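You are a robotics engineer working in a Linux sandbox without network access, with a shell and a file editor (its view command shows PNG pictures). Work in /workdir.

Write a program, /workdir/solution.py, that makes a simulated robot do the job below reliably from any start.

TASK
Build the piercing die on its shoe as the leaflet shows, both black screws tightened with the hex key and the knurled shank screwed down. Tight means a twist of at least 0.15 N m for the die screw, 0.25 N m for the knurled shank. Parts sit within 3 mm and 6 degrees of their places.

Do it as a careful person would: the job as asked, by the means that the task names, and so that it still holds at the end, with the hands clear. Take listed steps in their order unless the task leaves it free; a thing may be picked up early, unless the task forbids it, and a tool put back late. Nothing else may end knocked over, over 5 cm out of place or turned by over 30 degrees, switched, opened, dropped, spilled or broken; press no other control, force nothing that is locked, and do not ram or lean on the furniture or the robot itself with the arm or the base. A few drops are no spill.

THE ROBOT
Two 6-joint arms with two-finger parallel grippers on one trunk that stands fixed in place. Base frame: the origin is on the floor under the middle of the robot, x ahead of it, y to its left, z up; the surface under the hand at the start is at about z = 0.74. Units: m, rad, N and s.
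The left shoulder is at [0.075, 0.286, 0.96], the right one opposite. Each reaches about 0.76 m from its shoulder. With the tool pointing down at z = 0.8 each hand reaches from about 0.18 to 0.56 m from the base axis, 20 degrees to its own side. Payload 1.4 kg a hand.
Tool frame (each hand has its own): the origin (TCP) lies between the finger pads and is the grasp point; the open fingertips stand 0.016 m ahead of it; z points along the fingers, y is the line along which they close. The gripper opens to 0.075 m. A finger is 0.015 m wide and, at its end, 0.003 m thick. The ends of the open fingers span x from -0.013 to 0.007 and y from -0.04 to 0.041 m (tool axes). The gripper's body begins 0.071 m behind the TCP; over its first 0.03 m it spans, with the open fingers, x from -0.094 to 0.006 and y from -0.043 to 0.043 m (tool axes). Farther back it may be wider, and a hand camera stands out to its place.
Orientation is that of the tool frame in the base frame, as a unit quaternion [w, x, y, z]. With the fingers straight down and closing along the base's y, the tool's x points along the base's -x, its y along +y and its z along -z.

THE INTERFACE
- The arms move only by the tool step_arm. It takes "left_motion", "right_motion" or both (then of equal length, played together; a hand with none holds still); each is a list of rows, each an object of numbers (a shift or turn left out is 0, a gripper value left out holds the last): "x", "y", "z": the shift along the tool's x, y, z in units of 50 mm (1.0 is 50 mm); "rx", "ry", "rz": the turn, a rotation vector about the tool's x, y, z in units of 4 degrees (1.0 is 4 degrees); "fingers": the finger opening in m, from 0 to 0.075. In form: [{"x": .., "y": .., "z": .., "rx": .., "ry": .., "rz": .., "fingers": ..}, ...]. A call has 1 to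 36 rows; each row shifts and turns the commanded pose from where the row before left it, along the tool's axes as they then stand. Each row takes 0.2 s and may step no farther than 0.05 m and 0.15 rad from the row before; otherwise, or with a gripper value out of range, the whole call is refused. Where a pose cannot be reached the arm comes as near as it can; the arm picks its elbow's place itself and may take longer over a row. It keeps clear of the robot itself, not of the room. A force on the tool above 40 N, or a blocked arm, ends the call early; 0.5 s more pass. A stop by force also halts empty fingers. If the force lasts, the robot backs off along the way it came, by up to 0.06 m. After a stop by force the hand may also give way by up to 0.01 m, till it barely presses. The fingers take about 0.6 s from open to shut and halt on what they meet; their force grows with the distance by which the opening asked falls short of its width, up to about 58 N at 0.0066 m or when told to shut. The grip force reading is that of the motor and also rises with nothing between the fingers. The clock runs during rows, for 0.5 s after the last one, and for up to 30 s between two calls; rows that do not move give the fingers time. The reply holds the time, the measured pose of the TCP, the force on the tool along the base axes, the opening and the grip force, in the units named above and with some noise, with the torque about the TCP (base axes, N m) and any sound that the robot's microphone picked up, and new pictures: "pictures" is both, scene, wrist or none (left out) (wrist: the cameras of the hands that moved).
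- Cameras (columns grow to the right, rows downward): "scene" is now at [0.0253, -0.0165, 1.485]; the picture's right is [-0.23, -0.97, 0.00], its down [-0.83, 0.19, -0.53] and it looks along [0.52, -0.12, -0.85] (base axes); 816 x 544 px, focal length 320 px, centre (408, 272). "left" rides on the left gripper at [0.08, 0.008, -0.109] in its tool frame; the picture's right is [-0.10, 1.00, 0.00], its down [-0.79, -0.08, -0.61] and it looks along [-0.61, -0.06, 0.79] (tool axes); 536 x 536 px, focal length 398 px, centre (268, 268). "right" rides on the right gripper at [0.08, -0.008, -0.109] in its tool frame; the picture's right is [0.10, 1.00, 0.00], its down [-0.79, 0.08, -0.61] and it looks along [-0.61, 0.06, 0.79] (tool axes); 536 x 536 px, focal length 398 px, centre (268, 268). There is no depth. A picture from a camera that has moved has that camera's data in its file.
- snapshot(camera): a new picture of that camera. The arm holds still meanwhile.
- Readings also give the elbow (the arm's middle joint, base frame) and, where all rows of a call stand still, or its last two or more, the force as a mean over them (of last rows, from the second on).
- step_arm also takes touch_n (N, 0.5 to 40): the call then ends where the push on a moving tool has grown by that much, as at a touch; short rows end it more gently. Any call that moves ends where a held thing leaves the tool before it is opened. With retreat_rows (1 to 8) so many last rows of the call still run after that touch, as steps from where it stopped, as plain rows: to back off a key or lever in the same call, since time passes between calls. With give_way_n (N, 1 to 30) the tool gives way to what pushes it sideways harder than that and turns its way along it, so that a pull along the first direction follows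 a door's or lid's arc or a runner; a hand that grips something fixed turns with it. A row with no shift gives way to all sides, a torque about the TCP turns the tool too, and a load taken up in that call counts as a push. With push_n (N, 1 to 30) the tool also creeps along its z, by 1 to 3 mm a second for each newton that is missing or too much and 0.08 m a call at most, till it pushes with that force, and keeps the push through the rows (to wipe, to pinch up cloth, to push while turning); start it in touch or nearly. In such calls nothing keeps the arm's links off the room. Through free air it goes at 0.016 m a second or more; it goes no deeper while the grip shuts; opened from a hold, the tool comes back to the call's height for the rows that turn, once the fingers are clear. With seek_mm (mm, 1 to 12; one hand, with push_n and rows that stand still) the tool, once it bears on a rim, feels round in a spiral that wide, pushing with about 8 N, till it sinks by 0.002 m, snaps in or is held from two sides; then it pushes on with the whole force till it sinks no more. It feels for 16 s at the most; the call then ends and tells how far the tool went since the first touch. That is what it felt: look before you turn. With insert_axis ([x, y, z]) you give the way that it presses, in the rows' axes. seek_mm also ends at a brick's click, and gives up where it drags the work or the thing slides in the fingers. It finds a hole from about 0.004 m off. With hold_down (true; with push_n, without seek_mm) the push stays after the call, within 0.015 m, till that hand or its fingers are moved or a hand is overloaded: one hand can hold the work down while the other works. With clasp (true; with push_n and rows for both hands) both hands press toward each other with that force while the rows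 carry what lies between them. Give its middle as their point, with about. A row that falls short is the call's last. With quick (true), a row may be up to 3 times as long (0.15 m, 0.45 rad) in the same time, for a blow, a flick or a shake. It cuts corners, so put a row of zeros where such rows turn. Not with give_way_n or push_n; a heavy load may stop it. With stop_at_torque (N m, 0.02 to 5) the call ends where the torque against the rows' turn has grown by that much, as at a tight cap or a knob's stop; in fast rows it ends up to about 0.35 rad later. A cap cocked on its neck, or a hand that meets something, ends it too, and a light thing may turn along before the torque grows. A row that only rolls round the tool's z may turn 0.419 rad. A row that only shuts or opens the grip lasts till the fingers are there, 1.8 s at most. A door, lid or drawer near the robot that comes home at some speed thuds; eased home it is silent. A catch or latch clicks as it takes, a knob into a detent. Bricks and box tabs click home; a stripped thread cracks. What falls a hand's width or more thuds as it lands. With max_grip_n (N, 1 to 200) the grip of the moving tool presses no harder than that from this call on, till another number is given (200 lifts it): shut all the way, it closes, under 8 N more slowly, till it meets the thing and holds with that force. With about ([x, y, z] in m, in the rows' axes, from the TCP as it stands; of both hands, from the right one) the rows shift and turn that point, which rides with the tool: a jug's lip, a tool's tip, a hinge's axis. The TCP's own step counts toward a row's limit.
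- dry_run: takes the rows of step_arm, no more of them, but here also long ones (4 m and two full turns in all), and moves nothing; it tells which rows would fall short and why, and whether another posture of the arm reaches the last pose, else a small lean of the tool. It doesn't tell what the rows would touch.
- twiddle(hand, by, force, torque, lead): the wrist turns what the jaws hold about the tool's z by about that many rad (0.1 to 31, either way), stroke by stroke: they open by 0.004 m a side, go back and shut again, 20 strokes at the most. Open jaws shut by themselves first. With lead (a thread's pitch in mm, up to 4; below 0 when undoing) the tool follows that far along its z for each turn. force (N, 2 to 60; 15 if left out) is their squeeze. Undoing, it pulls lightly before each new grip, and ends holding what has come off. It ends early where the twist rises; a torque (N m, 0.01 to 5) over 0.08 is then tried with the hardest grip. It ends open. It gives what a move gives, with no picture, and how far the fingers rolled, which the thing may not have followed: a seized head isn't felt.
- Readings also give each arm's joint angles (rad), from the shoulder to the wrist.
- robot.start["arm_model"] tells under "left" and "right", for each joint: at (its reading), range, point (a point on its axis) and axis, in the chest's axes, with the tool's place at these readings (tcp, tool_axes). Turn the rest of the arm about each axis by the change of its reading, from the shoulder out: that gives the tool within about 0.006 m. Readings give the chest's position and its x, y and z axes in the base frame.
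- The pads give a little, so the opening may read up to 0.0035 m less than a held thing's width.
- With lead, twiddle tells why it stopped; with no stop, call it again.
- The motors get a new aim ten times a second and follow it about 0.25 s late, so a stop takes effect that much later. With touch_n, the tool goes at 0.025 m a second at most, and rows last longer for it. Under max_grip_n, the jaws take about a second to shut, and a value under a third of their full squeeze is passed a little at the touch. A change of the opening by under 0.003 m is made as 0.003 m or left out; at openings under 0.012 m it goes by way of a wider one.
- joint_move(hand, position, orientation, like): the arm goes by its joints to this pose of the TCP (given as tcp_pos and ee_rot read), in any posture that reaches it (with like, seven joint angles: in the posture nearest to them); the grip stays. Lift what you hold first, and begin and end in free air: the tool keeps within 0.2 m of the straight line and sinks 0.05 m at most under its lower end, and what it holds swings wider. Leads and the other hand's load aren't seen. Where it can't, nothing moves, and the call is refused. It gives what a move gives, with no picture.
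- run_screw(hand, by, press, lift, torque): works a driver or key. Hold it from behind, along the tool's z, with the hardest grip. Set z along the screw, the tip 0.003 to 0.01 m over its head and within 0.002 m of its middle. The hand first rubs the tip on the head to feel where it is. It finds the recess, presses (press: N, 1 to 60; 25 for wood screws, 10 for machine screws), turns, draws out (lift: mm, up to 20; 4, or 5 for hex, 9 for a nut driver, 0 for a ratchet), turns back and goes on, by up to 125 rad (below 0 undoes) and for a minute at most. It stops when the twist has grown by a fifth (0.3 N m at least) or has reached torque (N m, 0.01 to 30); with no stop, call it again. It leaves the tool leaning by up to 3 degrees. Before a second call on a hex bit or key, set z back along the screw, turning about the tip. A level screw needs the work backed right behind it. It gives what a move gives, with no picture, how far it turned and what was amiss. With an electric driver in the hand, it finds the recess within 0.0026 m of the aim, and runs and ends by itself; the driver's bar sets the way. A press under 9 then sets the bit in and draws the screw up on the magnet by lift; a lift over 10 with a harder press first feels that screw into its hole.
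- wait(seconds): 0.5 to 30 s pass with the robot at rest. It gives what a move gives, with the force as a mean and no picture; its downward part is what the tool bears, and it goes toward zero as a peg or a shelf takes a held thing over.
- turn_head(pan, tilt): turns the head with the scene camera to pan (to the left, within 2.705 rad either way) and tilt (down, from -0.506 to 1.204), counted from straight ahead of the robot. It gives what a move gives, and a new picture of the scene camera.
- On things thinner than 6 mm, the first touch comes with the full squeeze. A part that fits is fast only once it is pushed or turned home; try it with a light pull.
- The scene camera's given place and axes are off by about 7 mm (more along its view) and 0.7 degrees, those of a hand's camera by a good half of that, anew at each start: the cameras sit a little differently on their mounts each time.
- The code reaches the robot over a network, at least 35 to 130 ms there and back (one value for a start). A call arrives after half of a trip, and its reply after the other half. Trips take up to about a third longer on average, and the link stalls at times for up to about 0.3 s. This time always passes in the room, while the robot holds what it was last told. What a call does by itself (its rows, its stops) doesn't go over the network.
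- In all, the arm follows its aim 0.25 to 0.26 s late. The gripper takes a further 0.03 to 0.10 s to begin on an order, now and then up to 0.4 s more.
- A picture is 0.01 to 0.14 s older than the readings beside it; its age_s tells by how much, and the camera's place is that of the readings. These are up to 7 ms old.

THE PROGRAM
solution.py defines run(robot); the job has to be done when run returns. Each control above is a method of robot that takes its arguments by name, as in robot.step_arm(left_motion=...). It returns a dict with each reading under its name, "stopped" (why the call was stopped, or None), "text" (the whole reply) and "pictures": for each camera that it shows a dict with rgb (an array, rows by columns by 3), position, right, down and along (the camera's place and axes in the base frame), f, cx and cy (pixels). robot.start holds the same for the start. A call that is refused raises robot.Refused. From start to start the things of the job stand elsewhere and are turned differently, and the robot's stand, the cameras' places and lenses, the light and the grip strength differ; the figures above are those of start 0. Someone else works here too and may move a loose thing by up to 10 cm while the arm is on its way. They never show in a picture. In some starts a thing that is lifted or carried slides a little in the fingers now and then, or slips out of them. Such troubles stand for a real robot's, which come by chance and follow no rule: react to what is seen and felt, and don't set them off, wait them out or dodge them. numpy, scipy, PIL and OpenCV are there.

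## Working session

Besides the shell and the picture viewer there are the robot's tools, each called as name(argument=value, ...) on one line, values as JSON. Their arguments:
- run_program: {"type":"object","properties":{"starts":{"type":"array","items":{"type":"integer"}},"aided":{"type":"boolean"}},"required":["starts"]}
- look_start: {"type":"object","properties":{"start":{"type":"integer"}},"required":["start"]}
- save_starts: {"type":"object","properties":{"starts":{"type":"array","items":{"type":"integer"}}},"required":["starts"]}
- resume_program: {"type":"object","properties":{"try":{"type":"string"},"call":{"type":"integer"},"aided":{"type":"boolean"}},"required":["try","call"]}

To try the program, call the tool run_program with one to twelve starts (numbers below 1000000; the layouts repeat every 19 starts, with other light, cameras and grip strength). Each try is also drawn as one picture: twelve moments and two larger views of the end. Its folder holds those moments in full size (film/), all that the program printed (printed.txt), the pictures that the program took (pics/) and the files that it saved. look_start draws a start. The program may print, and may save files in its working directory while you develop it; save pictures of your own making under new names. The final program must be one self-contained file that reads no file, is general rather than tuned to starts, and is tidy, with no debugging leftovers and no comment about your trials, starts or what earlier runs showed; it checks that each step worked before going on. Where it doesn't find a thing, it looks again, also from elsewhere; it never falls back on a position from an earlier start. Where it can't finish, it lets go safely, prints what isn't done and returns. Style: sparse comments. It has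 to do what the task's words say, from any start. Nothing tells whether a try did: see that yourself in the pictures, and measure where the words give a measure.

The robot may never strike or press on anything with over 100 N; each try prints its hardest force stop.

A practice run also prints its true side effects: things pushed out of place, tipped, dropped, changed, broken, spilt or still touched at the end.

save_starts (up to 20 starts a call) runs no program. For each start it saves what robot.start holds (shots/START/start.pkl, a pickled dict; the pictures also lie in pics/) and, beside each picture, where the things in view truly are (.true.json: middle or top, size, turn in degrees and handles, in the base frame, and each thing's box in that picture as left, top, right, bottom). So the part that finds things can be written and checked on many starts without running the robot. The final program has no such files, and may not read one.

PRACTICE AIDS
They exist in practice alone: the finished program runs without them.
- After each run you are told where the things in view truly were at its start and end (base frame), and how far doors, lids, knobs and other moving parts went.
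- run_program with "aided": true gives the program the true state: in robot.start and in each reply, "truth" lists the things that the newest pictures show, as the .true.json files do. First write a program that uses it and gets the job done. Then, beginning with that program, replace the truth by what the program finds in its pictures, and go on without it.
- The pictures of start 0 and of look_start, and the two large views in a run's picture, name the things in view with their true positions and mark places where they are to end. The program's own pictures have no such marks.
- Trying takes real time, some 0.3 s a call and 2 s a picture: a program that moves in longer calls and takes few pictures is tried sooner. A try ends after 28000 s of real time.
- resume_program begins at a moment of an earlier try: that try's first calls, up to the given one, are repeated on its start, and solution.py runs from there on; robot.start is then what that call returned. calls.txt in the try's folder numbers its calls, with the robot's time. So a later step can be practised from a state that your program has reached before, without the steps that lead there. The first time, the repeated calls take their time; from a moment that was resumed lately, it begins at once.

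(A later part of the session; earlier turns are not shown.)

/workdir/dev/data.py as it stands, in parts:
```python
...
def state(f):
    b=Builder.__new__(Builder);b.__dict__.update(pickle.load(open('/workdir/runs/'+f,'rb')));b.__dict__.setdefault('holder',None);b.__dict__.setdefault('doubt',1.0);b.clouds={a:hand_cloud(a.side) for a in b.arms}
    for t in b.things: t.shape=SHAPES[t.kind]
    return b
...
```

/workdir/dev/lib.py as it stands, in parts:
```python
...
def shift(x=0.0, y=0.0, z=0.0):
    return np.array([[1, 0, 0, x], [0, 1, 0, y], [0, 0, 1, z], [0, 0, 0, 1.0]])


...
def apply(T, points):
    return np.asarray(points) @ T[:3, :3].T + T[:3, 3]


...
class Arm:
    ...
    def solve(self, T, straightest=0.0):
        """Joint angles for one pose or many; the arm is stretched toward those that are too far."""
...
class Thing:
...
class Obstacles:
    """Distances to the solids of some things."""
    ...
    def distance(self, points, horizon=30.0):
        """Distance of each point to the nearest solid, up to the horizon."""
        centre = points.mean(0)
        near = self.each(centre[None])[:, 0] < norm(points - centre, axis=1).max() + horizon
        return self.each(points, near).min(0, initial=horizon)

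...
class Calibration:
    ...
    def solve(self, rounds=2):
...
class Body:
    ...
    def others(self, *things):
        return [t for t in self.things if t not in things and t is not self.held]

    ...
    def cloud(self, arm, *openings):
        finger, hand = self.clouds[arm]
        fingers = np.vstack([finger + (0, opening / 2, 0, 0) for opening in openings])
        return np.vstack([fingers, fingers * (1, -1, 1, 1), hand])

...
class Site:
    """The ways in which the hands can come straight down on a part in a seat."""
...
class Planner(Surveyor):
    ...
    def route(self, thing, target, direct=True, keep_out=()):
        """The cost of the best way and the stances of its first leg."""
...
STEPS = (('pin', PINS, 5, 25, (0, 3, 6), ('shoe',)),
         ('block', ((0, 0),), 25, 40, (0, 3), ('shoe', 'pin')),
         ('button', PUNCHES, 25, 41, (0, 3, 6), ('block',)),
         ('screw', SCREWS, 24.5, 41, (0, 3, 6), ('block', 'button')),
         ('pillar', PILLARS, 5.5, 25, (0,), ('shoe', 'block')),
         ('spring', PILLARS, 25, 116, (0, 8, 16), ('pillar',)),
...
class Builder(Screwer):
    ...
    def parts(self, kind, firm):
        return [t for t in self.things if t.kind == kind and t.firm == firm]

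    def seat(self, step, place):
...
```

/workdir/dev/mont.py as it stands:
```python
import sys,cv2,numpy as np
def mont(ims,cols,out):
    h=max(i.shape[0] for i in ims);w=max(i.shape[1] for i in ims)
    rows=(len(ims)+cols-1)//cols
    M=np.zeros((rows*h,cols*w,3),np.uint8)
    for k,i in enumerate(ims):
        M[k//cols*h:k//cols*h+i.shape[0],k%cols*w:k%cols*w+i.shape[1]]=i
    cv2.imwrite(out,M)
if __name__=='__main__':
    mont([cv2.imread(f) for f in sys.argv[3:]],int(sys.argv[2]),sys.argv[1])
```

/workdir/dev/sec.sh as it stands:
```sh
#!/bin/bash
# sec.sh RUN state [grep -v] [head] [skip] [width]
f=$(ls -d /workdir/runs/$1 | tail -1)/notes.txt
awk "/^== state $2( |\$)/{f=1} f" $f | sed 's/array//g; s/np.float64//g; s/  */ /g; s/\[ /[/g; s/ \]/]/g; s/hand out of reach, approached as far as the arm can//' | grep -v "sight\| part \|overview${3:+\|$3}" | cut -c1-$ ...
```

View /workdir/v/a.png

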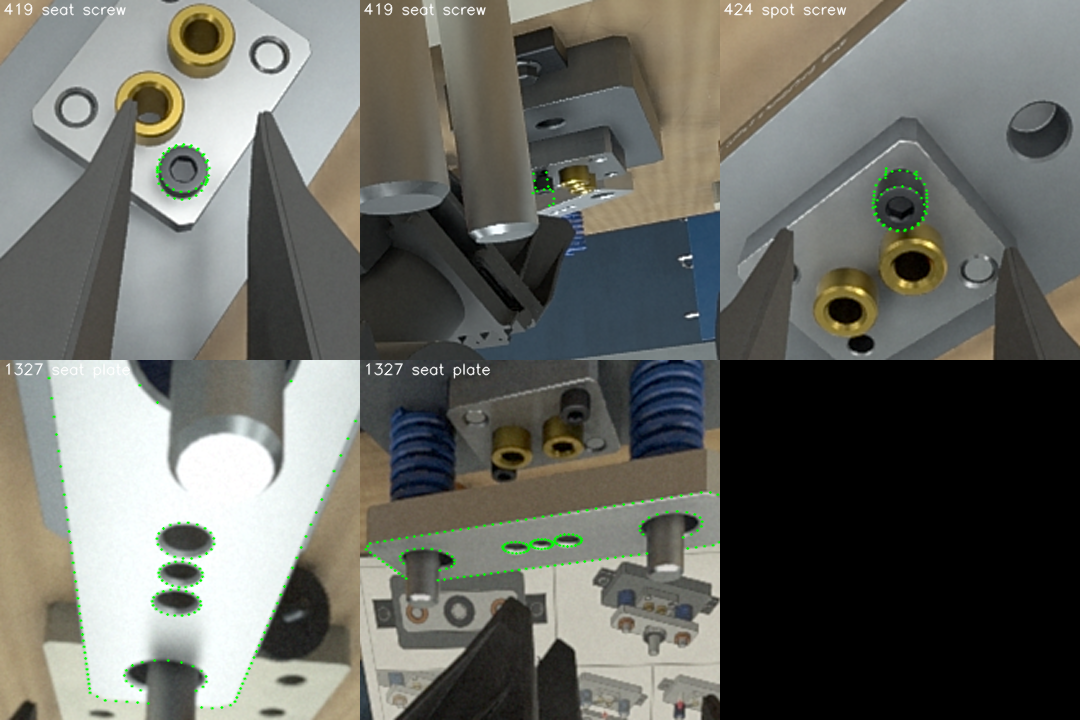

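```bash
cd /workdir && cat src/m6_survey.py src/m4d_parts.py
```

```text
# ---------------------------------------------------------------- getting to know the bench

class Surveyor(Body):
    """Finds the things on the bench and keeps track of them."""

    @property
    def key(self):
        return next((t for t in self.things if t.kind == 'key'), None)

    def find_fixtures(self):
        for arm in self.arms:
            self.park(arm)
        for pan in (0, -0.35, 0.35, -0.7, 0.7):
            scene = View(self.take(self.robot.turn_head(pan=pan, tilt=1.0))['pictures']['scene'])
            found = [Overview(scene).find(kind) for kind in ('shoe', 'rack', 'key', 'leaflet')]
            if all(found):
                self.scene = scene
                self.shoe, self.rack, _, self.leaflet = found
                self.things += found
                return
        raise Trouble('the shoe, the rack, the key and the leaflet were not all found')

    def calibrate(self):
        fixtures = [self.shoe, self.rack]
        self.calibration = calibration = Calibration(self.arms, fixtures)
        obstacles = Obstacles(self.things)
        self.views = []
        for arm in self.arms:
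            cloud, choices = self.cloud(arm, 75), []
            for thing in fixtures * 2000:
                T = self.aim(arm, apply(thing.pose, UP * 25), *self.random.uniform((230, -100, -30, -30), (520, 100, 45, 30)))
                if T[0, 3] > 200 and arm.margin(T) > 0.1 and self.gap(cloud, T, obstacles, 60) > 25:
                    choices.append((T, thing, arm.joints_for(T), inverse(T @ arm.eye) @ thing.pose))
                    if len(choices) > 100:
                        break
            note(arm.name, 'choices', len(choices))  #dbg
            views, good = [], 0
            while choices and good < 9 and len(views) < 14:
                T, thing, _, _ = choices.pop(np.argmax([calibration.gain(arm, *c[1:], good) for c in choices]))
                if not self.visit(arm, T):
                    continue
                views.append(self.look(arm))
                LOG.append(('cal', arm.name, thing.kind, views[-1].rgb, arm.q, arm.slack, arm.width))  #dbg
                if calibration.add(views[-1], thing, self.others(thing)) is not None:
                    calibration.solve()
                    good += 1
            if len(views) > 3 and (tips := find_fingertips(views)) is not None:
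                calibration.tips.append((views[0], tips))
            self.views += views
            self.park(arm)
        calibration.solve(3)
        for arm in self.arms: e = arm.error; note(arm.name, np.degrees(e[:11]), e[11:14], np.degrees(e[14:16]), e[17:20], np.degrees(e[20:]))  #dbg
        note('resid', np.median(abs(np.array(calibration.residuals)), 0), [np.r_[t.pose[:2, 3], yaw_of(t.pose) * 57.3] for t in fixtures])  #dbg

    def map_bench(self):
        """Sets the scene picture right by the calibrated shoe and rack, and finds the rest of the fixed things."""
        overview = Overview(self.scene)
        seen, true = [], []
        for thing in (self.shoe, self.rack):
            pose = overview.find(thing.kind).pose
            pose = Fit([self.scene], thing, pose, sliding(thing, pose, 4, 0.04), (), (3, 2, 2)).pose
            corners = thing.shape.solids[0].section(thing.shape.solids[0].half[2])
            seen.append(self.scene.project(apply(pose, corners)))
            true.append(apply(thing.pose, corners))
        seen, true, first = np.vstack(seen), np.vstack(true), self.scene.pose
        spread = np.r_[[15] * 3, [0.03] * 3]

        def misses(x):
            self.scene.pose = first @ twist(x * spread)
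            return np.r_[(self.scene.project(true) - seen).ravel() / 1.5, x]

        misses(least_squares(misses, np.zeros(6)).x)
        overview = Overview(self.scene)
        self.bench = overview.bench().astype(float)
        self.bench[self.bench[:, 0] > self.bench[:, 0].mean(), 0] -= 45  # posts stand on its back edge
        for thing in (self.key, self.leaflet):
            thing.pose = (overview.find(thing.kind) or thing).pose
        self.key.pose = flat(*self.key.pose[:2, 3], yaw_of(self.shoe.pose), 6)
        self.stand = Thing('stand', shift(z=-6) @ self.key.pose)
        self.things.append(self.stand)

    def on_bench(self, points, inset):
        outline = self.bench.astype(np.float32)
        return np.array([cv2.pointPolygonTest(outline, (float(p[0]), float(p[1])), True) > inset for p in points])

    def sweep(self, points, times=1.5, arms=None):
        """Takes pictures till each point has been seen some times, from near and from different sides."""
        obstacles = Obstacles(self.others())
        choices, worth, rays = [], [], []
        for arm in arms or self.arms:
            cloud = self.cloud(arm, 75)
            for point in points[self.random.integers(len(points), size=min(500, 150 + 5 * len(points)))]:
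                T = self.aim(arm, point, *self.random.uniform((200, -80, -25, -15), (440, 80, 35, 15)))
                if arm.margin(T) > 0.05 and self.gap(cloud, T, obstacles) > 15:
                    camera = T @ arm.eye
                    local = apply(inverse(camera), points)
                    u, v = (local[:, :2] / np.maximum(local[:, 2:], 1) * 398).T
                    clear = (abs(u) < 235) & (v > -235) & ((v < -75) | (abs(u) < 70) & (v < 100))
                    clear &= ~obstacles.hidden(points, camera[:3, 3])
                    choices.append((arm, T))
                    rays.append(unit(camera[:3, 3] - points))
                    worth.append(clear * np.clip(4 * rays[-1][:, 2] - 1.6, 0, 1)
                                 * np.interp(norm(local, axis=1), (200, 380, 520), (1, 0.8, 0)))
        worth, rays = np.array(worth), np.array(rays)
        need, chosen = np.full(len(points), float(times)), []
        while choices and len(chosen) < 36:
            gains = (worth * np.minimum(need, 1)).sum(1)
            best = gains.argmax()
            if gains[best] < 0.1 + len(points) / 160:
                break
            chosen.append(choices[best])
            need = np.maximum(need - worth[best], 0)
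            worth = worth * np.where(((rays * rays[best]).sum(2) > 0.94) & (worth[best] > 0.3), 0.15, 1)
            worth[best] = 0
        views = []
        for arm, T in sorted(chosen, key=lambda c: (c[0].side, c[0].solve(c[1])[0])):
            if self.visit(arm, T):
                views.append(self.look(arm))
                LOG.append(('pic', arm.name, 'sweep', views[-1].rgb, arm.q, arm.slack, arm.width))  #dbg
        note('sweep', len(points), len(views), (need > 0.5).sum(), (need >= times).sum())  #dbg
        return views

    def locate_key(self):
        around = apply(self.stand.pose, [(x, y, z) for x, z in ((-35, 126), (35, 126), (-40, 20), (40, 20)) for y in (-20, 20)])
        views = self.sweep(around, 2.5)
        others = self.others(self.key, self.stand)
        evidence = [Evidence(view, self.bench, others) for view in views]
        for thing, span in ((self.key, 32), (self.stand, 16)):
            guess = Guess(thing.kind, thing.pose, evidence, others).search(span, rad(8))
            pose = guess.thing.pose
            fit = Fit(views, thing, pose, sliding(thing, pose, 3, 0.05, 1), others)
            note(thing.kind, guess.quality, guess.cover, fit.share, pose[:3, 3] - thing.pose[:3, 3], fit.pose[:3, 3], yaw_of(fit.pose) * 57.3)  #dbg
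            self.stand.pose = flat(*fit.pose[:2, 3], yaw_of(self.shoe.pose))
            thing.pose = fit.pose
            others.append(thing)
        self.home = Thing('key', self.key.pose)
        for view in views: shot(self, view, 'key', self.key, self.stand, half=200)  #dbg
        return views

    def locate_leaflet(self, views):
        face = LEAN @ shift(z=148.5) @ rot_y(-np.pi / 2)
        card = Thing('card', self.leaflet.pose @ shift(-5) @ face)
        fit = Fit(views, card, card.pose, sliding(card, card.pose, 6, 0.03, 1), self.others(self.leaflet), (10, 6, 4, 2, 2))
        note('leaflet', fit.share, fit.count, fit.moved)  #dbg
        self.leaflet.pose = (fit.pose if fit.share > 0.3 else card.pose) @ inverse(face)

    def fixed(self):
        return [t for t in self.things if t.firm or t.kind == 'key']

    def take_stock(self):
        views = self.locate_key() + self.sweep(self.bench_points())
        for view in self.views:
            view.update()
        self.locate_leaflet(self.views + views)
        self.identify(self.views + views, np.r_[self.bench.min(0), self.bench.max(0)], (None,))
        for _ in range(2):
            if self.missing():
                self.search(self.shoe.middle, np.inf, 0)
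        self.headroom = 0.0

    def missing(self):
        return Counter(PARTS) - Counter(t.kind for t in self.things)

    def identify(self, views, box, supports):
        evidence = [Evidence(view, self.bench, self.things) for view in views]
        self.things += [g.thing for g in recognise(self.missing(), evidence, self.things, box, supports)]

    def search(self, centre, radius, doubt):
        """Looks around a point for the missing parts, and for those that were thought to lie within doubt of it."""
        self.things = [t for t in self.things if t in self.fixed() or norm((t.middle - centre)[:2]) >= doubt]
        supports = [t for t in self.things if t.top and norm((t.middle - centre)[:2]) < radius + 100]
        points = np.vstack([self.bench_points(), *(apply(t.pose, t.shape.skin[-16:] * (0.7, 0.7, 0)) + UP * 35 for t in supports)])
        headroom, self.headroom = self.headroom, max(self.headroom, 75)
        views = self.sweep(points[norm((points - centre)[:, :2], axis=1) < radius + 30], 2.2)
        self.headroom = headroom
        box = np.r_[np.maximum(self.bench.min(0), centre[:2] - radius - 60), np.minimum(self.bench.max(0), centre[:2] + radius + 60)]
        self.identify(views, box, (None, *supports))

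    def find_again(self, thing):
        self.things.remove(thing)
        for radius, doubt in ((130, 130), (300, 130), (np.inf, 0), (np.inf, np.inf)):
            self.search(thing.middle, radius, doubt)
            if not self.missing():
                return

    def bench_points(self):
        """Places on the bench within reach and in front of the leaflet."""
        grid = np.mgrid[150:1000:30, -1100:1100:30, 15:16].reshape(3, -1).T.astype(float)
        reach = np.min([norm(grid[:, :2] - arm.base[:2], axis=1) for arm in self.arms], 0)
        return grid[self.on_bench(grid, 15) & (reach < 700) & (Obstacles(self.things).distance(grid) > 3)]


# ---------------------------------------------------------------- recognising parts

# Tones relative to the wood, as mixtures of (weight, mean, spread). Each colour has two looks: where it
# mirrors the room and where it mirrors the bench.
BACKGROUND = [(0.8, (0, 0, 0), (0.08, 0.05, 0.025)), (0.2, (-0.2, 0, 0), (0.2, 0.08, 0.04))]
LOOKS = {
    'steel': ([(1, (0.1, -0.55, -0.05), (0.4, 0.25, 0.07))], [(1, (-0.2, 0.0, 0), (0.17, 0.1, 0.04))]),
    'polished': ([(1, (0.1, -0.55, -0.05), (0.4, 0.25, 0.07))],
                 [(0.4, (-0.2, 0, 0), (0.17, 0.1, 0.04)), (0.6, (0.05, -0.35, 0), (0.17, 0.13, 0.04))]),
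    'black': ([(1, (-0.9, -0.6, -0.05), (0.45, 0.2, 0.08))], [(1, (-1.3, -0.3, 0), (0.4, 0.25, 0.08))]),
    'brass': ([(1, (-0.3, 0.7, 0.3), (0.45, 0.35, 0.14))], [(1, (-0.7, 1.1, 0.35), (0.3, 0.4, 0.15))]),
    'bronze': ([(1, (-0.3, 0.6, 0.02), (0.45, 0.35, 0.11))], [(1, (-0.8, 1.2, 0.08), (0.3, 0.45, 0.18))]),
    'blue': ([(1, (-0.4, -1.7, 0), (0.6, 0.4, 0.15))], [(1, (-0.9, -1.6, 0), (0.6, 0.4, 0.15))]),
    'grey': ([(1, (-0.1, -0.65, -0.03), (0.35, 0.13, 0.05))], [(1, (-0.7, -0.2, 0), (0.3, 0.2, 0.05))]),
    'bright': ([(1, (0.4, -0.6, -0.03), (0.3, 0.13, 0.05))], [(1, (-0.3, -0.1, 0), (0.25, 0.15, 0.05))]),
    'hole': ([(1, (-1, 0, 0), (0.7, 0.5, 0.15))],) * 2,
    'cream': ([(1, (0.4, -0.4, 0), (0.2, 0.1, 0.05))], [(1, (0, -0.3, 0), (0.25, 0.15, 0.05))]),
    'red': ([(1, (-0.5, 0.9, -0.7), (0.35, 0.4, 0.2))],) * 2,
}
TONE_LOW, TONE_STEP, TONE_BINS = np.array([-2.8, -3.0, -1.3]), np.array([0.08, 0.05, 0.03]), (52, 110, 75)


def tone_index(tones):
    bins = np.clip((tones - TONE_LOW) / TONE_STEP + 0.5, 0, np.subtract(TONE_BINS, 1)).astype(np.int32)
    return (bins[..., 0] * TONE_BINS[1] + bins[..., 1]) * TONE_BINS[2] + bins[..., 2]


def likelihood_table(mixture, floor):
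    table = np.full(TONE_BINS, floor)
    for weight, mean, spread in mixture:
        a, b, c = (np.exp(-0.5 * ((low + step * np.arange(n) - m) / s) ** 2) / s / 2.507
                   for low, step, n, m, s in zip(TONE_LOW, TONE_STEP, TONE_BINS, mean, spread))
        table += weight * a[:, None, None] * b[:, None] * c
    return np.log(table).ravel().astype(np.float32)


EMPTY = likelihood_table(BACKGROUND, 0.03)
TABLES = np.array([likelihood_table(look, 0.02) for colour in COLOURS for look in LOOKS[colour]])
USUAL = np.array([np.exp(t) @ np.clip(t - EMPTY, -4, 4) / np.exp(t).sum() for t in TABLES]).clip(0.1)


class Evidence:
    """For each pixel of a view: how much likelier it shows a part's colour than the bare top behind it."""

    def __init__(self, view, bench, things):
        self.view = view
        tones = log_tones(view.image)
        labels = np.zeros(view.free.shape, np.uint8)
        x, y = np.meshgrid(*(np.arange(n, dtype=np.float32) for n in labels.shape[::-1]))
        ground = view.on_plane(np.dstack([x, y]), 0)[..., :2]
        reach = np.hypot(ground[..., 0] - 60, abs(ground[..., 1]) - 300)
        sides = bench[[1, 3]] - bench[0]
        margins = (0.5 - abs((ground - bench[0]) @ np.linalg.inv(sides) - 0.5)) * norm(sides, axis=1)
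        labels[(margins.min(-1) > 20) & (reach < 790)] = 1
        self.tops = {1: None}
        for number, thing in enumerate(sorted(things, key=lambda t: t.top or t.pose[2, 3] + t.shape.height), 2):
            for solid in thing.shape.solids:
                self.paint(labels, apply(thing.pose, solid.vertices), 0, 14 if thing.kind == 'trunk' else 3)
            if thing.top:
                slab = thing.shape.solids[0]
                self.paint(labels, apply(thing.pose, slab.section(slab.half[2], 4)), number, 0)
                for x, y, z, radius in thing.shape.holes:
                    self.paint(labels, apply(thing.pose, ring(x, y, z, radius + 1)[0]), 0, 2)
                self.tops[number] = thing
        labels *= view.free
        small, few = tones[2::4, 2::4], labels[2::4, 2::4]
        if (few == 1).sum() > 1500 or view.arm.wood is None:
            tone = wood_tone(small[few == 1])
            view.arm.wood = view.arm.wood if tone is None else tone
        wood = self.local_tone(small, few == 1, view.arm.wood if view.arm.wood is not None else (4.8, 0.6, 0.05))
        behind = wood.copy()
        for number in np.unique(few[few > 1]):
            there = labels == number
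            behind[there] = self.local_tone(small, few == number, np.median(small[few == number], 0))[there]
        self.index = tone_index(tones - wood)
        self.empty = EMPTY[tone_index(tones - behind)].astype(np.float16)
        self.labels, self.valid = labels, labels > 0

    def local_tone(self, small, chosen, usual):
        change = small - usual
        weight = (chosen & (abs(change) < (0.6, 0.25, 0.1)).all(-1)).astype(np.float32)
        mean = cv2.GaussianBlur(change * weight[..., None], (0, 0), 7) / (cv2.GaussianBlur(weight, (0, 0), 7)[..., None] + 0.02)
        return cv2.resize((mean + usual).astype(np.float32), self.view.free.shape[::-1])

    def paint(self, image, points, value, border):
        local = apply(inverse(self.view.pose), points)
        ahead, behind = local[local[:, 2] >= 20], local[local[:, 2] < 20]
        if len(ahead):
            cut = [a + (b - a) * (a[2] - 20) / (a[2] - b[2]) for a in ahead for b in behind]
            hull = cv2.convexHull(np.round(self.view.pixels(np.vstack([ahead, *cut]))).astype(np.int32))
            cv2.fillConvexPoly(image, hull, value)
            if border:
                cv2.polylines(image, [hull], True, value, 2 * border)

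    def odds(self, looks, rows, columns):
        return np.clip(TABLES[looks, self.index[rows, columns]] - self.empty[rows, columns], -4, 4) * self.valid[rows, columns]

    def over(self, support, look):
        """An image of the log odds where a support is behind, and of that mask."""
        mask = self.valid & np.isin(self.labels, [n for n, top in self.tops.items() if top is support])
        return np.dstack([self.odds(look, slice(None), slice(None)) * mask, mask]).astype(np.float32)

    def at(self, points, looks):
        """Log odds at points of the world, and whether they tell anything."""
        columns, rows = np.moveaxis(np.clip(self.view.project(points) + 0.5, 0, len(self.valid) - 1).astype(int), -1, 0)
        return self.odds(looks, rows, columns), self.valid[rows, columns]


def visible_surface(eye, thing, obstacles):
    """Points of a thing that face the eye, with their projected areas and looks."""
    points = apply(thing.pose, thing.shape.points)
    normals, to_eye = thing.shape.normals @ thing.pose[:3, :3].T, unit(eye - points)
    area = (normals * to_eye).sum(1)
    mirrored = 2 * area * normals[:, 2] / (normals ** 2).sum(1) - to_eye[:, 2]
    seen = area > 0
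    seen[seen] = ~obstacles.hidden(points[seen], eye)
    return points[seen], area[seen], 2 * thing.shape.colours[seen] + (mirrored[seen] < -0.1)


class Guess:
    """A thing at a pose, weighed against the evidence of some views."""

    def __init__(self, kind, pose, evidence, others, most=5):
        self.thing, self.others = Thing(kind, pose), others
        middle = self.thing.middle
        probes = apply(pose, self.thing.shape.points[::9])
        ranked = [(e.at(probes, 0)[1].mean() ** 2 / norm(e.view.pose[:3, 3] - middle), e) for e in evidence]
        self.evidence = [e for worth, e in sorted(ranked, key=lambda r: -r[0])[:most] if worth > 0]
        self.weigh()

    def weigh(self, moves=np.eye(4)[None], most=400):
        """Makes the best of some moves in the world."""
        obstacles = Obstacles([self.thing, *self.others])
        total, usual, cover = np.zeros((3, len(moves)))
        for e in self.evidence:
            points, area, looks = visible_surface(e.view.pose[:3, 3], self.thing, obstacles)
            stride = len(points) // most + 1
            points, area, looks = points[::stride], area[::stride] * stride, looks[::stride]
            odds, valid = e.at(points @ moves[:, :3, :3].transpose(0, 2, 1) + moves[:, None, :3, 3], looks)
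            total += odds @ area
            usual += valid @ (area * USUAL[looks])
            cover += valid @ (area * USUAL[looks]) / max(area @ USUAL[looks], 1)
        best = total.argmax()
        self.thing.pose = moves[best] @ self.thing.pose
        self.cover = cover[best]
        self.score, self.quality = total[best] / (cover[best] + 0.3), total[best] / (usual[best] + 30)
        return self

    def search(self, span, turn):
        """Slides and turns it on its support, from coarse to fine."""
        shape = self.thing.shape
        upright = shape.round and abs(self.thing.pose[2, 2]) > 0.99
        step, swivel = max(span / 4, 0.5), min(turn / 2, rad(20 if shape.round else 12))
        while step > 0.4:
            offsets = np.arange(-span, span + 0.01, step)
            yaws = [0] if upright or not turn else np.arange(-turn, turn + 1e-6, swivel)
            middle = self.thing.middle
            turns = np.array([about(middle, yaw) for yaw in yaws])
            moves = np.repeat(turns, len(offsets) ** 2, 0)
            moves[:, :2, 3] += np.tile(list(product(offsets, offsets)), (len(turns), 1))
            self.weigh(moves, max(40, 15000 // len(moves)))
            span, step, turn, swivel = step, step / 2, turn and swivel, swivel / 2
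        return self.weigh()

    def or_reversed(self):
        """The better of this guess and, for a lying part, the one with the ends swapped."""
        thing = self.thing
        if abs(thing.pose[2, 2]) > 0.9 or thing.kind in REVERSIBLE:
            return self
        pose = about(thing.middle, np.pi) @ thing.pose
        rival = Guess(thing.kind, pose, self.evidence, self.others, 8).search(thing.shape.height / 4, rad(20))
        return max(self, rival, key=lambda guess: guess.score)


def peaks(evidence, support, look, z, box, blur):
    """Places at height z inside a box (x0, y0, x1, y1) where the views agree on a look."""
    size = (int((box[2] - box[0]) / 2), int((box[3] - box[1]) / 2))
    total = np.zeros((*size[::-1], 2), np.float32)
    for e in evidence:
        T, view = inverse(e.view.pose) @ shift(box[0], box[1], z), e.view
        camera = np.array([[view.f, 0, view.centre[0]], [0, view.f, view.centre[1]], [0, 0, 1]])
        total += cv2.warpPerspective(e.over(support, look), camera @ T[:3, [0, 1, 3]] * (2, 2, 1), size,
                                     flags=cv2.INTER_LINEAR | cv2.WARP_INVERSE_MAP)
    mean = cv2.GaussianBlur(total[..., 0] / (total[..., 1] + 1.2), (0, 0), blur / 2)
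    reach = int(blur) * 2 + 5
    rows, columns = np.nonzero((mean == cv2.dilate(mean, np.ones((reach, reach)))) & (mean > 0.2))
    order = np.argsort(-mean[rows, columns])[:3 if support else 7]
    return np.c_[columns[order], rows[order]] * 2 + box[:2]


def guesses(kind, evidence, things, box, supports):
    """Likely poses of a kind of part: on a support (None is the bench), or in a hole of the rack."""
    shape, found = SHAPES[kind], []
    obstacles = Obstacles(things)
    for tilt, support in product(RESTS[kind], supports):
        thing = Thing(kind, shift(z=support.top if support else 0) @ resting(kind, tilt))
        points, area, looks = visible_surface(1000 * UP, thing, Obstacles([thing]))
        look = np.bincount(looks, area * USUAL[looks]).argmax()
        anchor = np.average(points[looks == look], 0, area[looks == look])
        blur = np.sqrt(area[looks == look].sum()) / 3.5
        for x, y in peaks(evidence, support, look, anchor[2], box, blur):
            span = 5 + blur / 2 + norm(anchor[:2])
            guess = Guess(kind, shift(x, y) @ thing.pose, evidence, things, 4)
            guess = guess.search(span, np.pi if shape.round else np.pi / 2).or_reversed()
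            borne = not support or Obstacles([support]).distance(np.r_[guess.thing.middle[:2], support.top][None])[0] < 3
            if borne and obstacles.distance(apply(guess.thing.pose, shape.skin)).min() > -4:
                found.append(guess)
    foot = shape.solids[0]
    for rack in (t for t in things if t.kind == ('stand' if kind == 'key' else 'rack') and foot.round):
        for x, y, z, radius in rack.shape.holes:
            pose = rack.pose @ shift(x, y, max(6, z - 2 * foot.half[2]))
            if foot.half[0] < radius and (pose[:2, 3] > box[:2]).all() and (pose[:2, 3] < box[2:]).all():
                guess = Guess(kind, pose, evidence, things, 4)
                if guess.quality > 0:
                    found.append(guess.search(max(radius - foot.half[0], 2), np.pi / 2))
    return [g for g in found if g.quality > 0.15]


def recognise(wanted, evidence, things, box, supports=(None,)):
    """The best explanation of the evidence by the wanted numbers of parts. Uses the evidence up."""
    left, found = dict(wanted), []
    for group in (('key', 'plate', 'block', 'shank', 'spring', 'bush', 'button'), ('pillar', 'punch', 'screw', 'pin')):
        known = things + [g.thing for g in found]
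        candidates = [Guess(kind, g.thing.pose, evidence, known, 8) for kind in group if left.get(kind)
                      for g in guesses(kind, evidence, known, box, supports)]
        while candidates := [g for g in candidates if left[g.thing.kind] and g.quality > 0.3 and g.cover > 0.6]:
            best = max(candidates, key=lambda g: g.score * g.quality * min(g.cover, 3))
            note('  part', best.thing.kind, best.thing.middle, round(np.degrees(np.arccos(best.thing.pose[2, 2]))), best.quality, round(best.score), best.cover)  #dbg
            found.append(best)
            left[best.thing.kind] -= 1
            floor = apply(best.thing.pose, best.thing.shape.vertices)[:, 2].min()
            for e, solid in product(evidence, best.thing.shape.solids):
                corners = apply(best.thing.pose, solid.vertices)
                shadow = np.c_[corners[:, :2], np.full(len(corners), floor)]
                e.paint(e.valid.view(np.uint8), np.vstack([corners, shadow]), 0, 3)
            taken = Obstacles([best.thing])
            candidates = [g.weigh() if norm(g.thing.middle - best.thing.middle) < 150 else g for g in candidates
                          if taken.distance(apply(g.thing.pose, g.thing.shape.skin)).min() > -1.5 and g is not best]
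    return found
```

```bash
cd /workdir && awk '/^== state 385/{f=1} f' runs/051_start11/notes.txt | grep -n " part " | head; cat src/m4_edges.py | sed -n 60,177p; cat src/m2_view.py
```

```text
24:  part shank [ 343.4  -366.76   19.06] 108 2.39 5004 5.0
25:  part screw [ 446.8  -297.64   47.21] 81 0.62 202 0.78
    """How a thing moves in each view, and last in the world: by its freedom, and by each camera's play."""
    count = freedom.shape[1]
    ways = np.zeros((len(views) + 1, 6, count + 3 * len(views)))
    ways[..., :count] = freedom
    for i, view in enumerate(views):
        columns, play = slice(count + 3 * i, count + 3 * i + 3), pose[:3, :3].T @ view.play
        ways[i, :3, columns] -= play
        if view.carries is thing:
            ways[:, :3, columns] += play
    return ways


class Fit:
    """A thing's pose fitted to edges in some views.

    The pose moves along the columns of freedom (twists in the thing's frame, each as long as its
    expected error). Gives the share of edge points that were matched, and the information gained.
    """

    def __init__(self, views, thing, pose, freedom, others=(), reaches=(6, 4, 2, 2), start=0.0):
        ways = motions(views, thing, pose, freedom)
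        size = ways.shape[2]
        moved = np.zeros(size) + start
        self.poses, self.share = [pose @ twist(x) for x in ways @ moved], 0.0
        images = [view.image for view in views]
        for reach in reaches:
            terms = [self.match(*seen, thing, others, reach) for seen in zip(views, images, self.poses)]
            J, offsets, strength = (np.concatenate(column) for column in zip(*terms))
            self.count = len(offsets)
            if self.count < 12:
                self.share = 0.0
                break
            # Blur makes a part look a little thicker or thinner, in each view by its own amount.
            swell = np.repeat(0.4 * (thing.kind in PARTS) * np.eye(len(views)), [len(term[1]) for term in terms], 0)
            A = np.c_[np.vstack([term[0] @ way for term, way in zip(terms, ways)]), swell]
            step = np.zeros(A.shape[1])
            for scale in (reach / 1.5, reach / 3, reach / 5, reach / 5):
                weights = np.clip(strength / 6 - 0.4, 0, 1) / (scale ** 2 + (offsets - A @ step) ** 2) / 4
                covariance = np.linalg.inv(A.T * weights @ A + np.eye(len(step)))
                step = covariance @ (A.T * weights @ offsets - np.pad(moved, (0, len(views))))
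            moved += step[:size]
            self.poses = [T @ twist(x) for T, x in zip(self.poses, ways @ step[:size])]
            self.share = np.mean((abs(offsets - A @ step) < 0.8) & (strength > 4))
            self.information, self.covariance = J.T * weights @ J, ways[-1] @ covariance[:size, :size] @ ways[-1].T
        self.pose = self.poses[-1]
        self.moved = moved[:freedom.shape[1]]  #dbg

    @staticmethod
    def match(view, image, pose, thing, others, reach):
        if isinstance(thing, Group):
            points, tangents = thing.edges(view, pose, others)
        else:
            points, tangents = edge_points(view, thing, pose, others)
        T = inverse(view.pose) @ pose
        local = apply(T, points)
        pixels = view.pixels(local)
        normals = unit(view.pixels(apply(T, points + 0.1 * tangents)) - pixels)[:, ::-1] * (-1, 1)
        offsets, strength = find_edges(image, pixels, normals, reach)
        depth = np.maximum(local[:, 2:], 1)
        pull = np.c_[normals, -(normals * local[:, :2] / depth).sum(1)] * view.f / depth @ T[:3, :3]
        return np.c_[pull, np.cross(points, pull)], offsets, strength


def wide_fit(views, thing, pose, freedom, others, random):
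    """The better of the fits from a pose and from the most promising one farther off."""
    ways, outlines = motions(views, thing, pose, freedom), []
    for view in views:
        points, tangents = (a[::2] for a in edge_points(view, thing, pose, others))
        along = unit(view.project(apply(pose, points + 0.1 * tangents)) - view.project(apply(pose, points)))
        outlines.append((points, 1.5 * along[:, ::-1] * (-1, 1), cv2.GaussianBlur(view.image, (0, 0), 1)))
    best = np.zeros(ways.shape[2])
    for block in (slice(freedom.shape[1]), slice(freedom.shape[1], None)) * 2:
        draws = np.tile(best, (1200, 1))
        draws[1:, block] = random.normal(size=draws[1:, block].shape) * random.uniform(0.3, 3, (1199, 1))
        score = -1.5 * (draws ** 2).sum(1)
        for view, way, (points, across, image) in zip(views, ways, outlines):
            moves = (draws @ way.T)[:, None]
            pixels = view.project(apply(pose, points + moves[..., :3] + np.cross(moves[..., 3:], points)))
            score += np.minimum(norm(sample(image, pixels + across) - sample(image, pixels - across), axis=2), 30).sum(1)
        best = draws[score.argmax()]
    near, far = (Fit(views, thing, pose, freedom, others, (6, 3, 2, 2), start) for start in (0, best))
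    note('    wide', near.share, near.count, far.share, far.count)  #dbg
    return far if far.share * far.count ** 0.5 > 1.03 * near.share * near.count ** 0.5 else near


def freedom(pose, *motions):
    """Twists in a thing's frame for motions in the world: (direction, size) or (axis, size, point)."""
    columns = [np.r_[np.multiply(m[0], m[1]), 0, 0, 0] if len(m) == 2
               else m[1] * np.r_[np.cross(m[2], m[0]), m[0]] for m in motions]
    return adjoint(inverse(pose)) @ np.array(columns).T


def sliding(thing, pose, mm, angle, lift=0.01):
    middle = apply(pose, UP * thing.shape.height / 2)
    return freedom(pose, ((1, 0, 0), mm), ((0, 1, 0), mm), (UP, lift), (UP, angle, middle))


def loose(mm, angle):
    return np.diag([mm] * 3 + [angle] * 3)


def register(view, thing, others, span):
    """Fits the pose of a big thing that may lie span pixels from where it is expected."""
    if span < 8:
        return Fit([view], thing, thing.pose, loose(3, 0.015), others, (span, 3, 2, 2))
    image = view.image
    slope = np.sqrt((cv2.Sobel(image, -1, 1, 0) ** 2 + cv2.Sobel(image, -1, 0, 1) ** 2).sum(2))
    slope = cv2.GaussianBlur(np.minimum(slope, 100), (0, 0), 2) * view.free
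    offsets = np.mgrid[-span:span + 1:2, -span:span + 1:2].reshape(2, -1).T
    fits = []
    for turn in (0, -0.05, 0.05) if span > 25 else (0,):
        pose = thing.pose @ rot_z(turn)
        points = edge_points(view, thing, pose, others)[0]
        if len(points):
            best = offsets[sample(slope, view.project(apply(pose, points)) + offsets[:, None]).mean(1).argmax()]
            pose = shift(*view.pose[:3, :2] @ best * apply(inverse(view.pose), pose[:3, 3])[2] / view.f) @ pose
        fits.append(Fit([view], thing, pose, loose(15, 0.05), others, (8, 6, 4, 3, 2, 2)))
    return max(fits, key=lambda fit: fit.share)


# ---------------------------------------------------------------- pictures

def camera_frame(picture):
    u, _, v = np.linalg.svd(np.c_[picture['right'], picture['down'], picture['along']])
    return frame(u @ v, 1000 * np.array(picture['position']) - BENCH)


def sample(image, pixels):
    """Bilinear look-up at an array of (column, row)."""
    points = np.asarray(pixels, np.float32).reshape(-1, 2)
    count = len(points)
    grid = np.zeros((-(-count // 1024) * 1024 or 1024, 2), np.float32)
    grid[:count] = points
    values = cv2.remap(image, grid.reshape(-1, 1024, 2), None, cv2.INTER_LINEAR)
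    return values.reshape(len(grid), *image.shape[2:])[:count].reshape(*np.shape(pixels)[:-1], *image.shape[2:])


class View:
    """A picture with its camera's pose; that of a hand camera follows the arm's calibration."""
    play, carries, screens = np.zeros((3, 3)), None, ()

    def __init__(self, picture, arm=None):
        self.rgb = np.ascontiguousarray(picture['rgb'])
        self.f = picture['f']
        self.centre = np.array([picture['cx'], picture['cy']]) - 0.5
        self.arm = arm
        self.pose = camera_frame(picture)
        if arm:
            self.q, self.slack, self.width = arm.q, arm.slack, arm.width
        self.update()

    def update(self):
        self.free = np.zeros(self.rgb.shape[:2], np.uint8)
        self.free[2:-2, 2:-2] = 1
        if self.arm:
            self.tool = self.arm.true_chain(self.q, self.slack)[6]
            self.pose = self.tool @ self.arm.eye
            for side in (-1, 1):
                slices = [[(x, side * (self.width / 2 + y), z) for x, y in ((7, 0), (7, thick), (low, 0))]
                          for z, low, thick in FINGER]
                for a, b in zip(slices, slices[1:]):
                    self.hide(apply(self.tool, a + b), 4)
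            self.hide(apply(self.tool, list(product((7,), (-150, 150), (-54, -105)))), 4)

    def hide(self, points, border=2):
        local = apply(inverse(self.pose), points)
        if (local[:, 2] > 5).all():
            hull = cv2.convexHull(np.round(self.pixels(local)).astype(np.int32))
            cv2.fillConvexPoly(self.free, hull, 0)
            cv2.polylines(self.free, [hull], True, 0, 2 * border)

    def pixels(self, local):
        return local[..., :2] / np.maximum(local[..., 2:], 1) * self.f + self.centre

    def project(self, points):
        return self.pixels(apply(inverse(self.pose), points))

    def on_plane(self, pixels, z):
        rays = (np.asarray(pixels) - self.centre) / self.f @ self.pose[:3, :2].T + self.pose[:3, 2]
        return self.pose[:3, 3] + rays * (z - self.pose[2, 3]) / np.minimum(rays[..., 2:], -1e-3)

    def shows(self, pixels):
        return sample(self.free, pixels) > 0

    @property
    def image(self):
        return cv2.GaussianBlur(self.rgb.astype(np.float32), (0, 0), 0.7)
```

```bash
cd /workdir && dev/sec.sh 051_start14 1566 "host\|wide" 14 1 230; echo; dev/sec.sh 051_start10 218 "host\|wide" 30 1 230; dev/sec.sh 051_start10 373 "host\|wide\|miss" 7 1 230;  dev/sec.sh 051_start11 244 "host\|wide\|miss" 7 1 230; dev/sec.sh 051_start12 359 "host\|wide" 28 1 200
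```

```text
== state 1566 fit a shank
shank plan right 1.39 4.02 tilt 80 [-3.48 0. 18.57] drop 0 [294.41 -41.12 19.06] to [417.94 -144.78 92.5]
 STOP right stopped in row 32 (right hand): the force on the tool passed its limit at 47 N (the readings are from after the stop); the commanded pose is now the measured one [] [3.6 -0.9 4.9] 74.8
 lag right [1.99 -8.34 -2.5] [1.92 -7.84 -1.25] None
 spot shank q 2.29 1.0 share 0.72 167 [1.5 1.5 0.] [0.06 0.15 0. -0.71]
 aside [4. 0. 0. 0.]
 miss [0.16 0.25 -0.76]
 grip 42.9 44.0 [-0.13 -0.74 -0.25 -0.04 0.32 -0.07]
 lag right [5.91 -0.37 -1.98] [5.43 -1.31 -1.04] None
 vantages 100 [(328, 113, 18), (280, 63, 11)] barred 1
 settle 2 [0.4 1.3 0.6] [-0.03 0.08 -0.03]
 lag left [3.94 3.52 -0.02] [1.64 0.74 -0.15] None
 track 3 0.78 239 [-4.03 -0.86 -3.75] slip [0.92 0.26 0.68 0.07 0.86 -0.4] arm [-4.26 -0.92 -2.78] [0.32 0.65 0.45]
 miss [0.62 0.72 0.69]

== state 218 fit a pin
pin plan left 16.75 1.06 tilt -40 [10.65 0. 33.03] drop 0 [522.65 280.23 5.] to [345. 55. 0.]
 spot pin q 2.6 0.99 share 0.81 53 [0. 0. 0.] [0.25 -1.06 0.09 0.2]
 lag left [-5.2 0.5 -2.15] [-5.2 0.5 -2.15] None
 aside [4. 4. 3. 4.]
 STOP left stopped in row 2 (left hand): the force on the tool passed its limit at 40 N (the readings are from after the stop); the commanded pose is now the measured one [] [-1.9 1. 2.6] 14.1
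 STOP left stopped in row 3 (left hand): the force on the tool passed its limit at 40 N (the readings are from after the stop); the commanded pose is now the measured one [] [-1.5 0.1 2.1] 14.1
 STOP left stopped in row 4 (left hand): the force on the tool passed its limit at 40 N (the readings are from after the stop); the commanded pose is now the measured one [] [-0.3 1.3 -1.4] 14.1
 miss [-7.81 1.54 -19.19]
 miss [-0.21 -1.18 -0.76]
 grip 0.0 10.0 [-0.93 4.03 0.23 0.66 -1.1 0.52]
LOST the pin did not come between the fingers
sweep 75 10 0 0
pin plan left 1.87 0.4 tilt 180 [-4. 14. 17.5] drop 0 [543.03 277.45 5.] to [332.63 117.63 5.]
 spot pin q 2.13 0.76 share 0.93 30 [-1. -1. 0.] [0.39 -1.69 -0.32 -0.83]
 aside [4. 4. 4. 4.]
 miss [0.59 0.85 -1.27]
 grip 33.6 35.0 [1.14 -7. -1.52 0.7 0.28 -0.14]
 track 1 0.49 53 [-3.4 3.48 -2.63] slip [4.79 0.07 2.66 -0.02 0.47 0.02] arm [0. -0. -0.] [0.74 1.25 0.47]
 miss [0.16 0.34 -0.52]
 down 0.66 -1 [-0.4 -0.98] F [-1.1 0.4 1.1] 0.4
pin plan right 2.77 2.26 tilt -40 [12.06 0. 36.15] drop 3 [345. 130. 5.] to [526.26 -85.69 5.]
 lag right [-0.07 -3.08 -4.15] [0.34 -0.26 -1.23] None
 spot pin q 2.6 1.0 share 0.59 54 [-0.5 -0.5 0.] [0.54 -0.46 -0.11 -0.66]
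 miss [-0.4 -0.17 -0.53]
 grip 8.4 10.0 [-2.23 0.76 0.85 0.04 -0.17 0.21]
 vantages 100 [(273, 109, 12), (263, 173, 13)] barred 0
 track 3 0.67 73 [-0.09 -0.96 -0.06] slip [-1.39 0.57 0.29 -0.1 0.46 -0.04] arm [-0.71 -0.3 0.99] [0.34 0.34 0.32]
 miss [-0.01 0.18 -0.15]
 down 2.04 -1 [0.37 0.57] F [-5.2 -0.7 4.6] 1.7
== state 373 fit a button
button plan right 0.44 1.56 tilt 0 [1.5 0. 31.] drop 6 [431.22 -0.83 12.5] to [508.32 -121.22 25.]
 spot button q 1.53 1.0 share 0.43 108 [-34.5 33.75 0.] [-1.44 0.65 0.29 -0.23]
TROUBLE the button lies otherwise than it seemed
button plan right 0.51 1.72 tilt 16 [-1.59 0. 30.99] drop 6 [394.56 33.9 12.65] to [508.32 -121.22 25.]
 spot button q 2.32 1.0 share 0.5 125 [1.5 0. 0.] [-0.41 -0.11 -0.6 -0.01]
 grip 17.7 19.0 [0.48 -0.09 0.22 -0.02 0.23 -0.07]
== state 244 fit a pin
pin plan right 5.68 0.77 tilt -88 [14.13 0. 24.49] drop 0 [472.28 -152.22 5.] to [287.63 102.63 5.]
 spot pin q 2.5 0.43 share 0.78 32 [9.75 -29.25 0.] [0.35 1.05 -0.08 -0.43]
TROUBLE the pin lies otherwise than it seemed
pin plan right 3.14 2.23 tilt -40 [12.06 0. 33.15] drop 6 [482.56 -179.9 4.96] to [473.36 -295.27 5.]
 spot pin q 2.74 1.0 share 0.57 61 [1. -0. 0.] [-0.18 0.21 -0.24 0.45]
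 settle 2 [0.6 0.4 1.8] [-0.06 0. -0.01]
== state 359 fit a button
button plan left 0.83 2.33 tilt 32 [-4.56 0. 30.12] drop 6 [422.39 348.99 12.5] to [501.83 -67.04 25.]
 spot button q 2.35 1.0 share 0.42 131 [2.5 1. 0.] [-0.15 0.24 -0.19 0.06]
 miss [-0.35 -0.18 -0.27]
 grip 16.4 19.0 [-0.28 -0.08 0.02 -0.12 0.02 0.16]
 vantages 100 [(288, -144, 16)] barred 0
 track 2 0.69 100 [-2.05 -1.3 1.44] slip [-0.27 -0.32 -1.44 0.05 0.57 -0.04] arm [-1.38 -1.81 0.07] [0.38 0.33 0.32]
 miss [-0.6 0.08 -0.45]
 down 1.18 -1 [0.03 -1.18] F [-0.3 -0.9 1.5] 1.4
 track 2 0.66 62 [0.62 -2.23 -2.23] slip [1.39 -0.05 1.23 0.01 -0.37 -0.01] arm [-0.64 -4.22 -1.08] [0.57 0.36 0.35]
 foot [1.05 -3.34 -12.14]
 PECK 0.0 0.0 inf
 track 2 0.6 104 [-0.08 -0.18 -1.37] slip [-0.1 -0.07 0.24 0.02 -0.22 -0.01] arm [-1.51 -1.8 -1.21] [0.37 0.33 0.32]
 miss [0.45 -0.53 -2.03]
 down 0.38 -1 [-0.67 -1.29] F [-4.1 4.2 0.] 0.8
 track 2 0.69 61 [0.99 -2.6 -1.53] slip [1.49 0.05 0.94 -0. -0.28 0.] arm [-0.36 -4.77 -1.77] [0.6 0.37 0.41]
 foot [1.18 -4.21 -11.25]
 PECK -0.0 0.0 inf
 miss [-0.36 0.41 -2.71]
 down 6.82 1.65 [0.31 -1.68] F [-2.6 0.9 6.6] 1.5
 track 2 0.66 99 [1. -0.43 2.24] slip [-0.38 -0.08 0.42 0.03 0.06 -0.02] arm [-0.6 -1.92 1.11] [0.39 0.33 0.3]
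 foot [3.79 -0.39 -0.62]
 PECK -0.41 1.75 inf
 miss [-0.07 0.65 -2.23]
 down 1.82 -1 [0.09 -1.31] F [-1.4 -0.1 0.3] 2.2
 track 2 0.62 63 [1.62 -2.38 -1.27] slip [1.46 -0. 0.91 -0.01 -0.28 0.01] arm [0.29 -4.53 -1.51] [0.55 0.37 0.39]
 foot [1.08 -3.92 -11.29]
 PECK -1.72 0.52 inf
```

```bash
cd /workdir/dev && cat > d11.py <<'E'
import glob,re,sys,collections,numpy as np
S=collections.defaultdict(list)
for f in sorted(sum((glob.glob(f'/workdir/runs/{p}/notes.txt') for p in sys.argv[1:]),[])):
    kind=None;first=False
    for l in open(f):
        w=l.split()
        if len(w)>1 and w[1]=='plan': kind=w[0];first=True
        if w and w[0]=='track' and kind:
            S[kind].append(float(w[2]))
            if float(w[2])<=.42 and kind!='key' and first: print(f.split('/')[-2],kind,l.strip()[:70])
            first=False
for k,v in S.items(): print(k,len(v),np.percentile(v,[0,5,25,50]).round(2))
E
python d11.py '049*' '05*'; cat > d12.py <<'E'
from data import *
np.set_printoptions(precision=1,suppress=True,linewidth=170)
b=state('051_start14/state1566.pkl')
step=STEPS[-1];seat=b.seat(step,(0,0));thing=b.parts('shank',False)[0]
site=Site(b,Thing('shank',seat.pose),seat,(0,),[t for t in b.things if t.firm or t.kind!='shank'])
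_,s,t=b.route(thing,site);a=s.arm
for T in (s.tool,shift(z=s.rise)@s.tool):
  c=b.cloud(a,75);P=apply(T,c[:,:3]);print(T[:3],np.degrees(a.solve(T)))
  print(sorted([(round(float((Obstacles([o]).distance(P,200)-c[:,3]).min()),1),o.kind) for o in b.others(thing)])[:4])
E
python d12.py
```

```text
049_start7 screw track 2 0.41 76 [-0.52 -0.02 -2.27] slip [ 2.44  0.17  1.19 -0.03  0.0
050_start14 screw track 2 0.37 71 [-1.99 -1.08 -2.31] slip [ 2.8   0.03  1.02 -0.02 -0.4
050_start9 screw track 2 0.38 69 [ 0.09  0.59 -1.15] slip [ 1.74  0.02 -1.25 -0.02  0.2
051_start12 bush track 2 0.22 180 [-0.2   1.05  1.97] slip [-0.46  0.07 -0.47  0.02 -0.
051_start12 bush track 2 0.26 180 [2.89 1.67 2.53] slip [-1.62 -0.6  -0.45  0.1  -1.11 
051_start18 screw track 1 0.25 59 [ 1.09  0.62 -0.09] slip [-1.11  0.65 -0.04  0.07 -0.1
pin 51 [0.43 0.52 0.7  0.78]
block 22 [0.56 0.63 0.69 0.75]
button 78 [0.38 0.51 0.56 0.6 ]
screw 69 [0.25 0.38 0.52 0.6 ]
key 899 [0.24 0.62 0.78 0.82]
pillar 31 [0.68 0.76 0.79 0.85]
spring 37 [0.48 0.55 0.64 0.68]
plate 16 [0.68 0.7  0.82 0.84]
bush 59 [0.16 0.26 0.31 0.56]
punch 24 [0.69 0.75 0.81 0.84]
shank 227 [0.47 0.56 0.64 0.67]
[[ -0.5   0.8  -0.3 288.4]
 [  0.7   0.5   0.4 -31.7]
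 [  0.5  -0.   -0.9  26.4]] [ 30.2  38.6 117.6  25.1  28.  -87.4]
[(3.3, 'shoe'), (3.5, 'spring'), (3.9, 'block'), (10.0, 'screw')]
[[ -0.5   0.8  -0.3 288.4]
 [  0.7   0.5   0.4 -31.7]
 [  0.5  -0.   -0.9  70.6]] [ 30.2  31.2 116.4  33.5  28.  -87.4]
[(-5.3, 'plate'), (4.1, 'spring'), (7.5, 'bush'), (11.5, 'pillar')]
```

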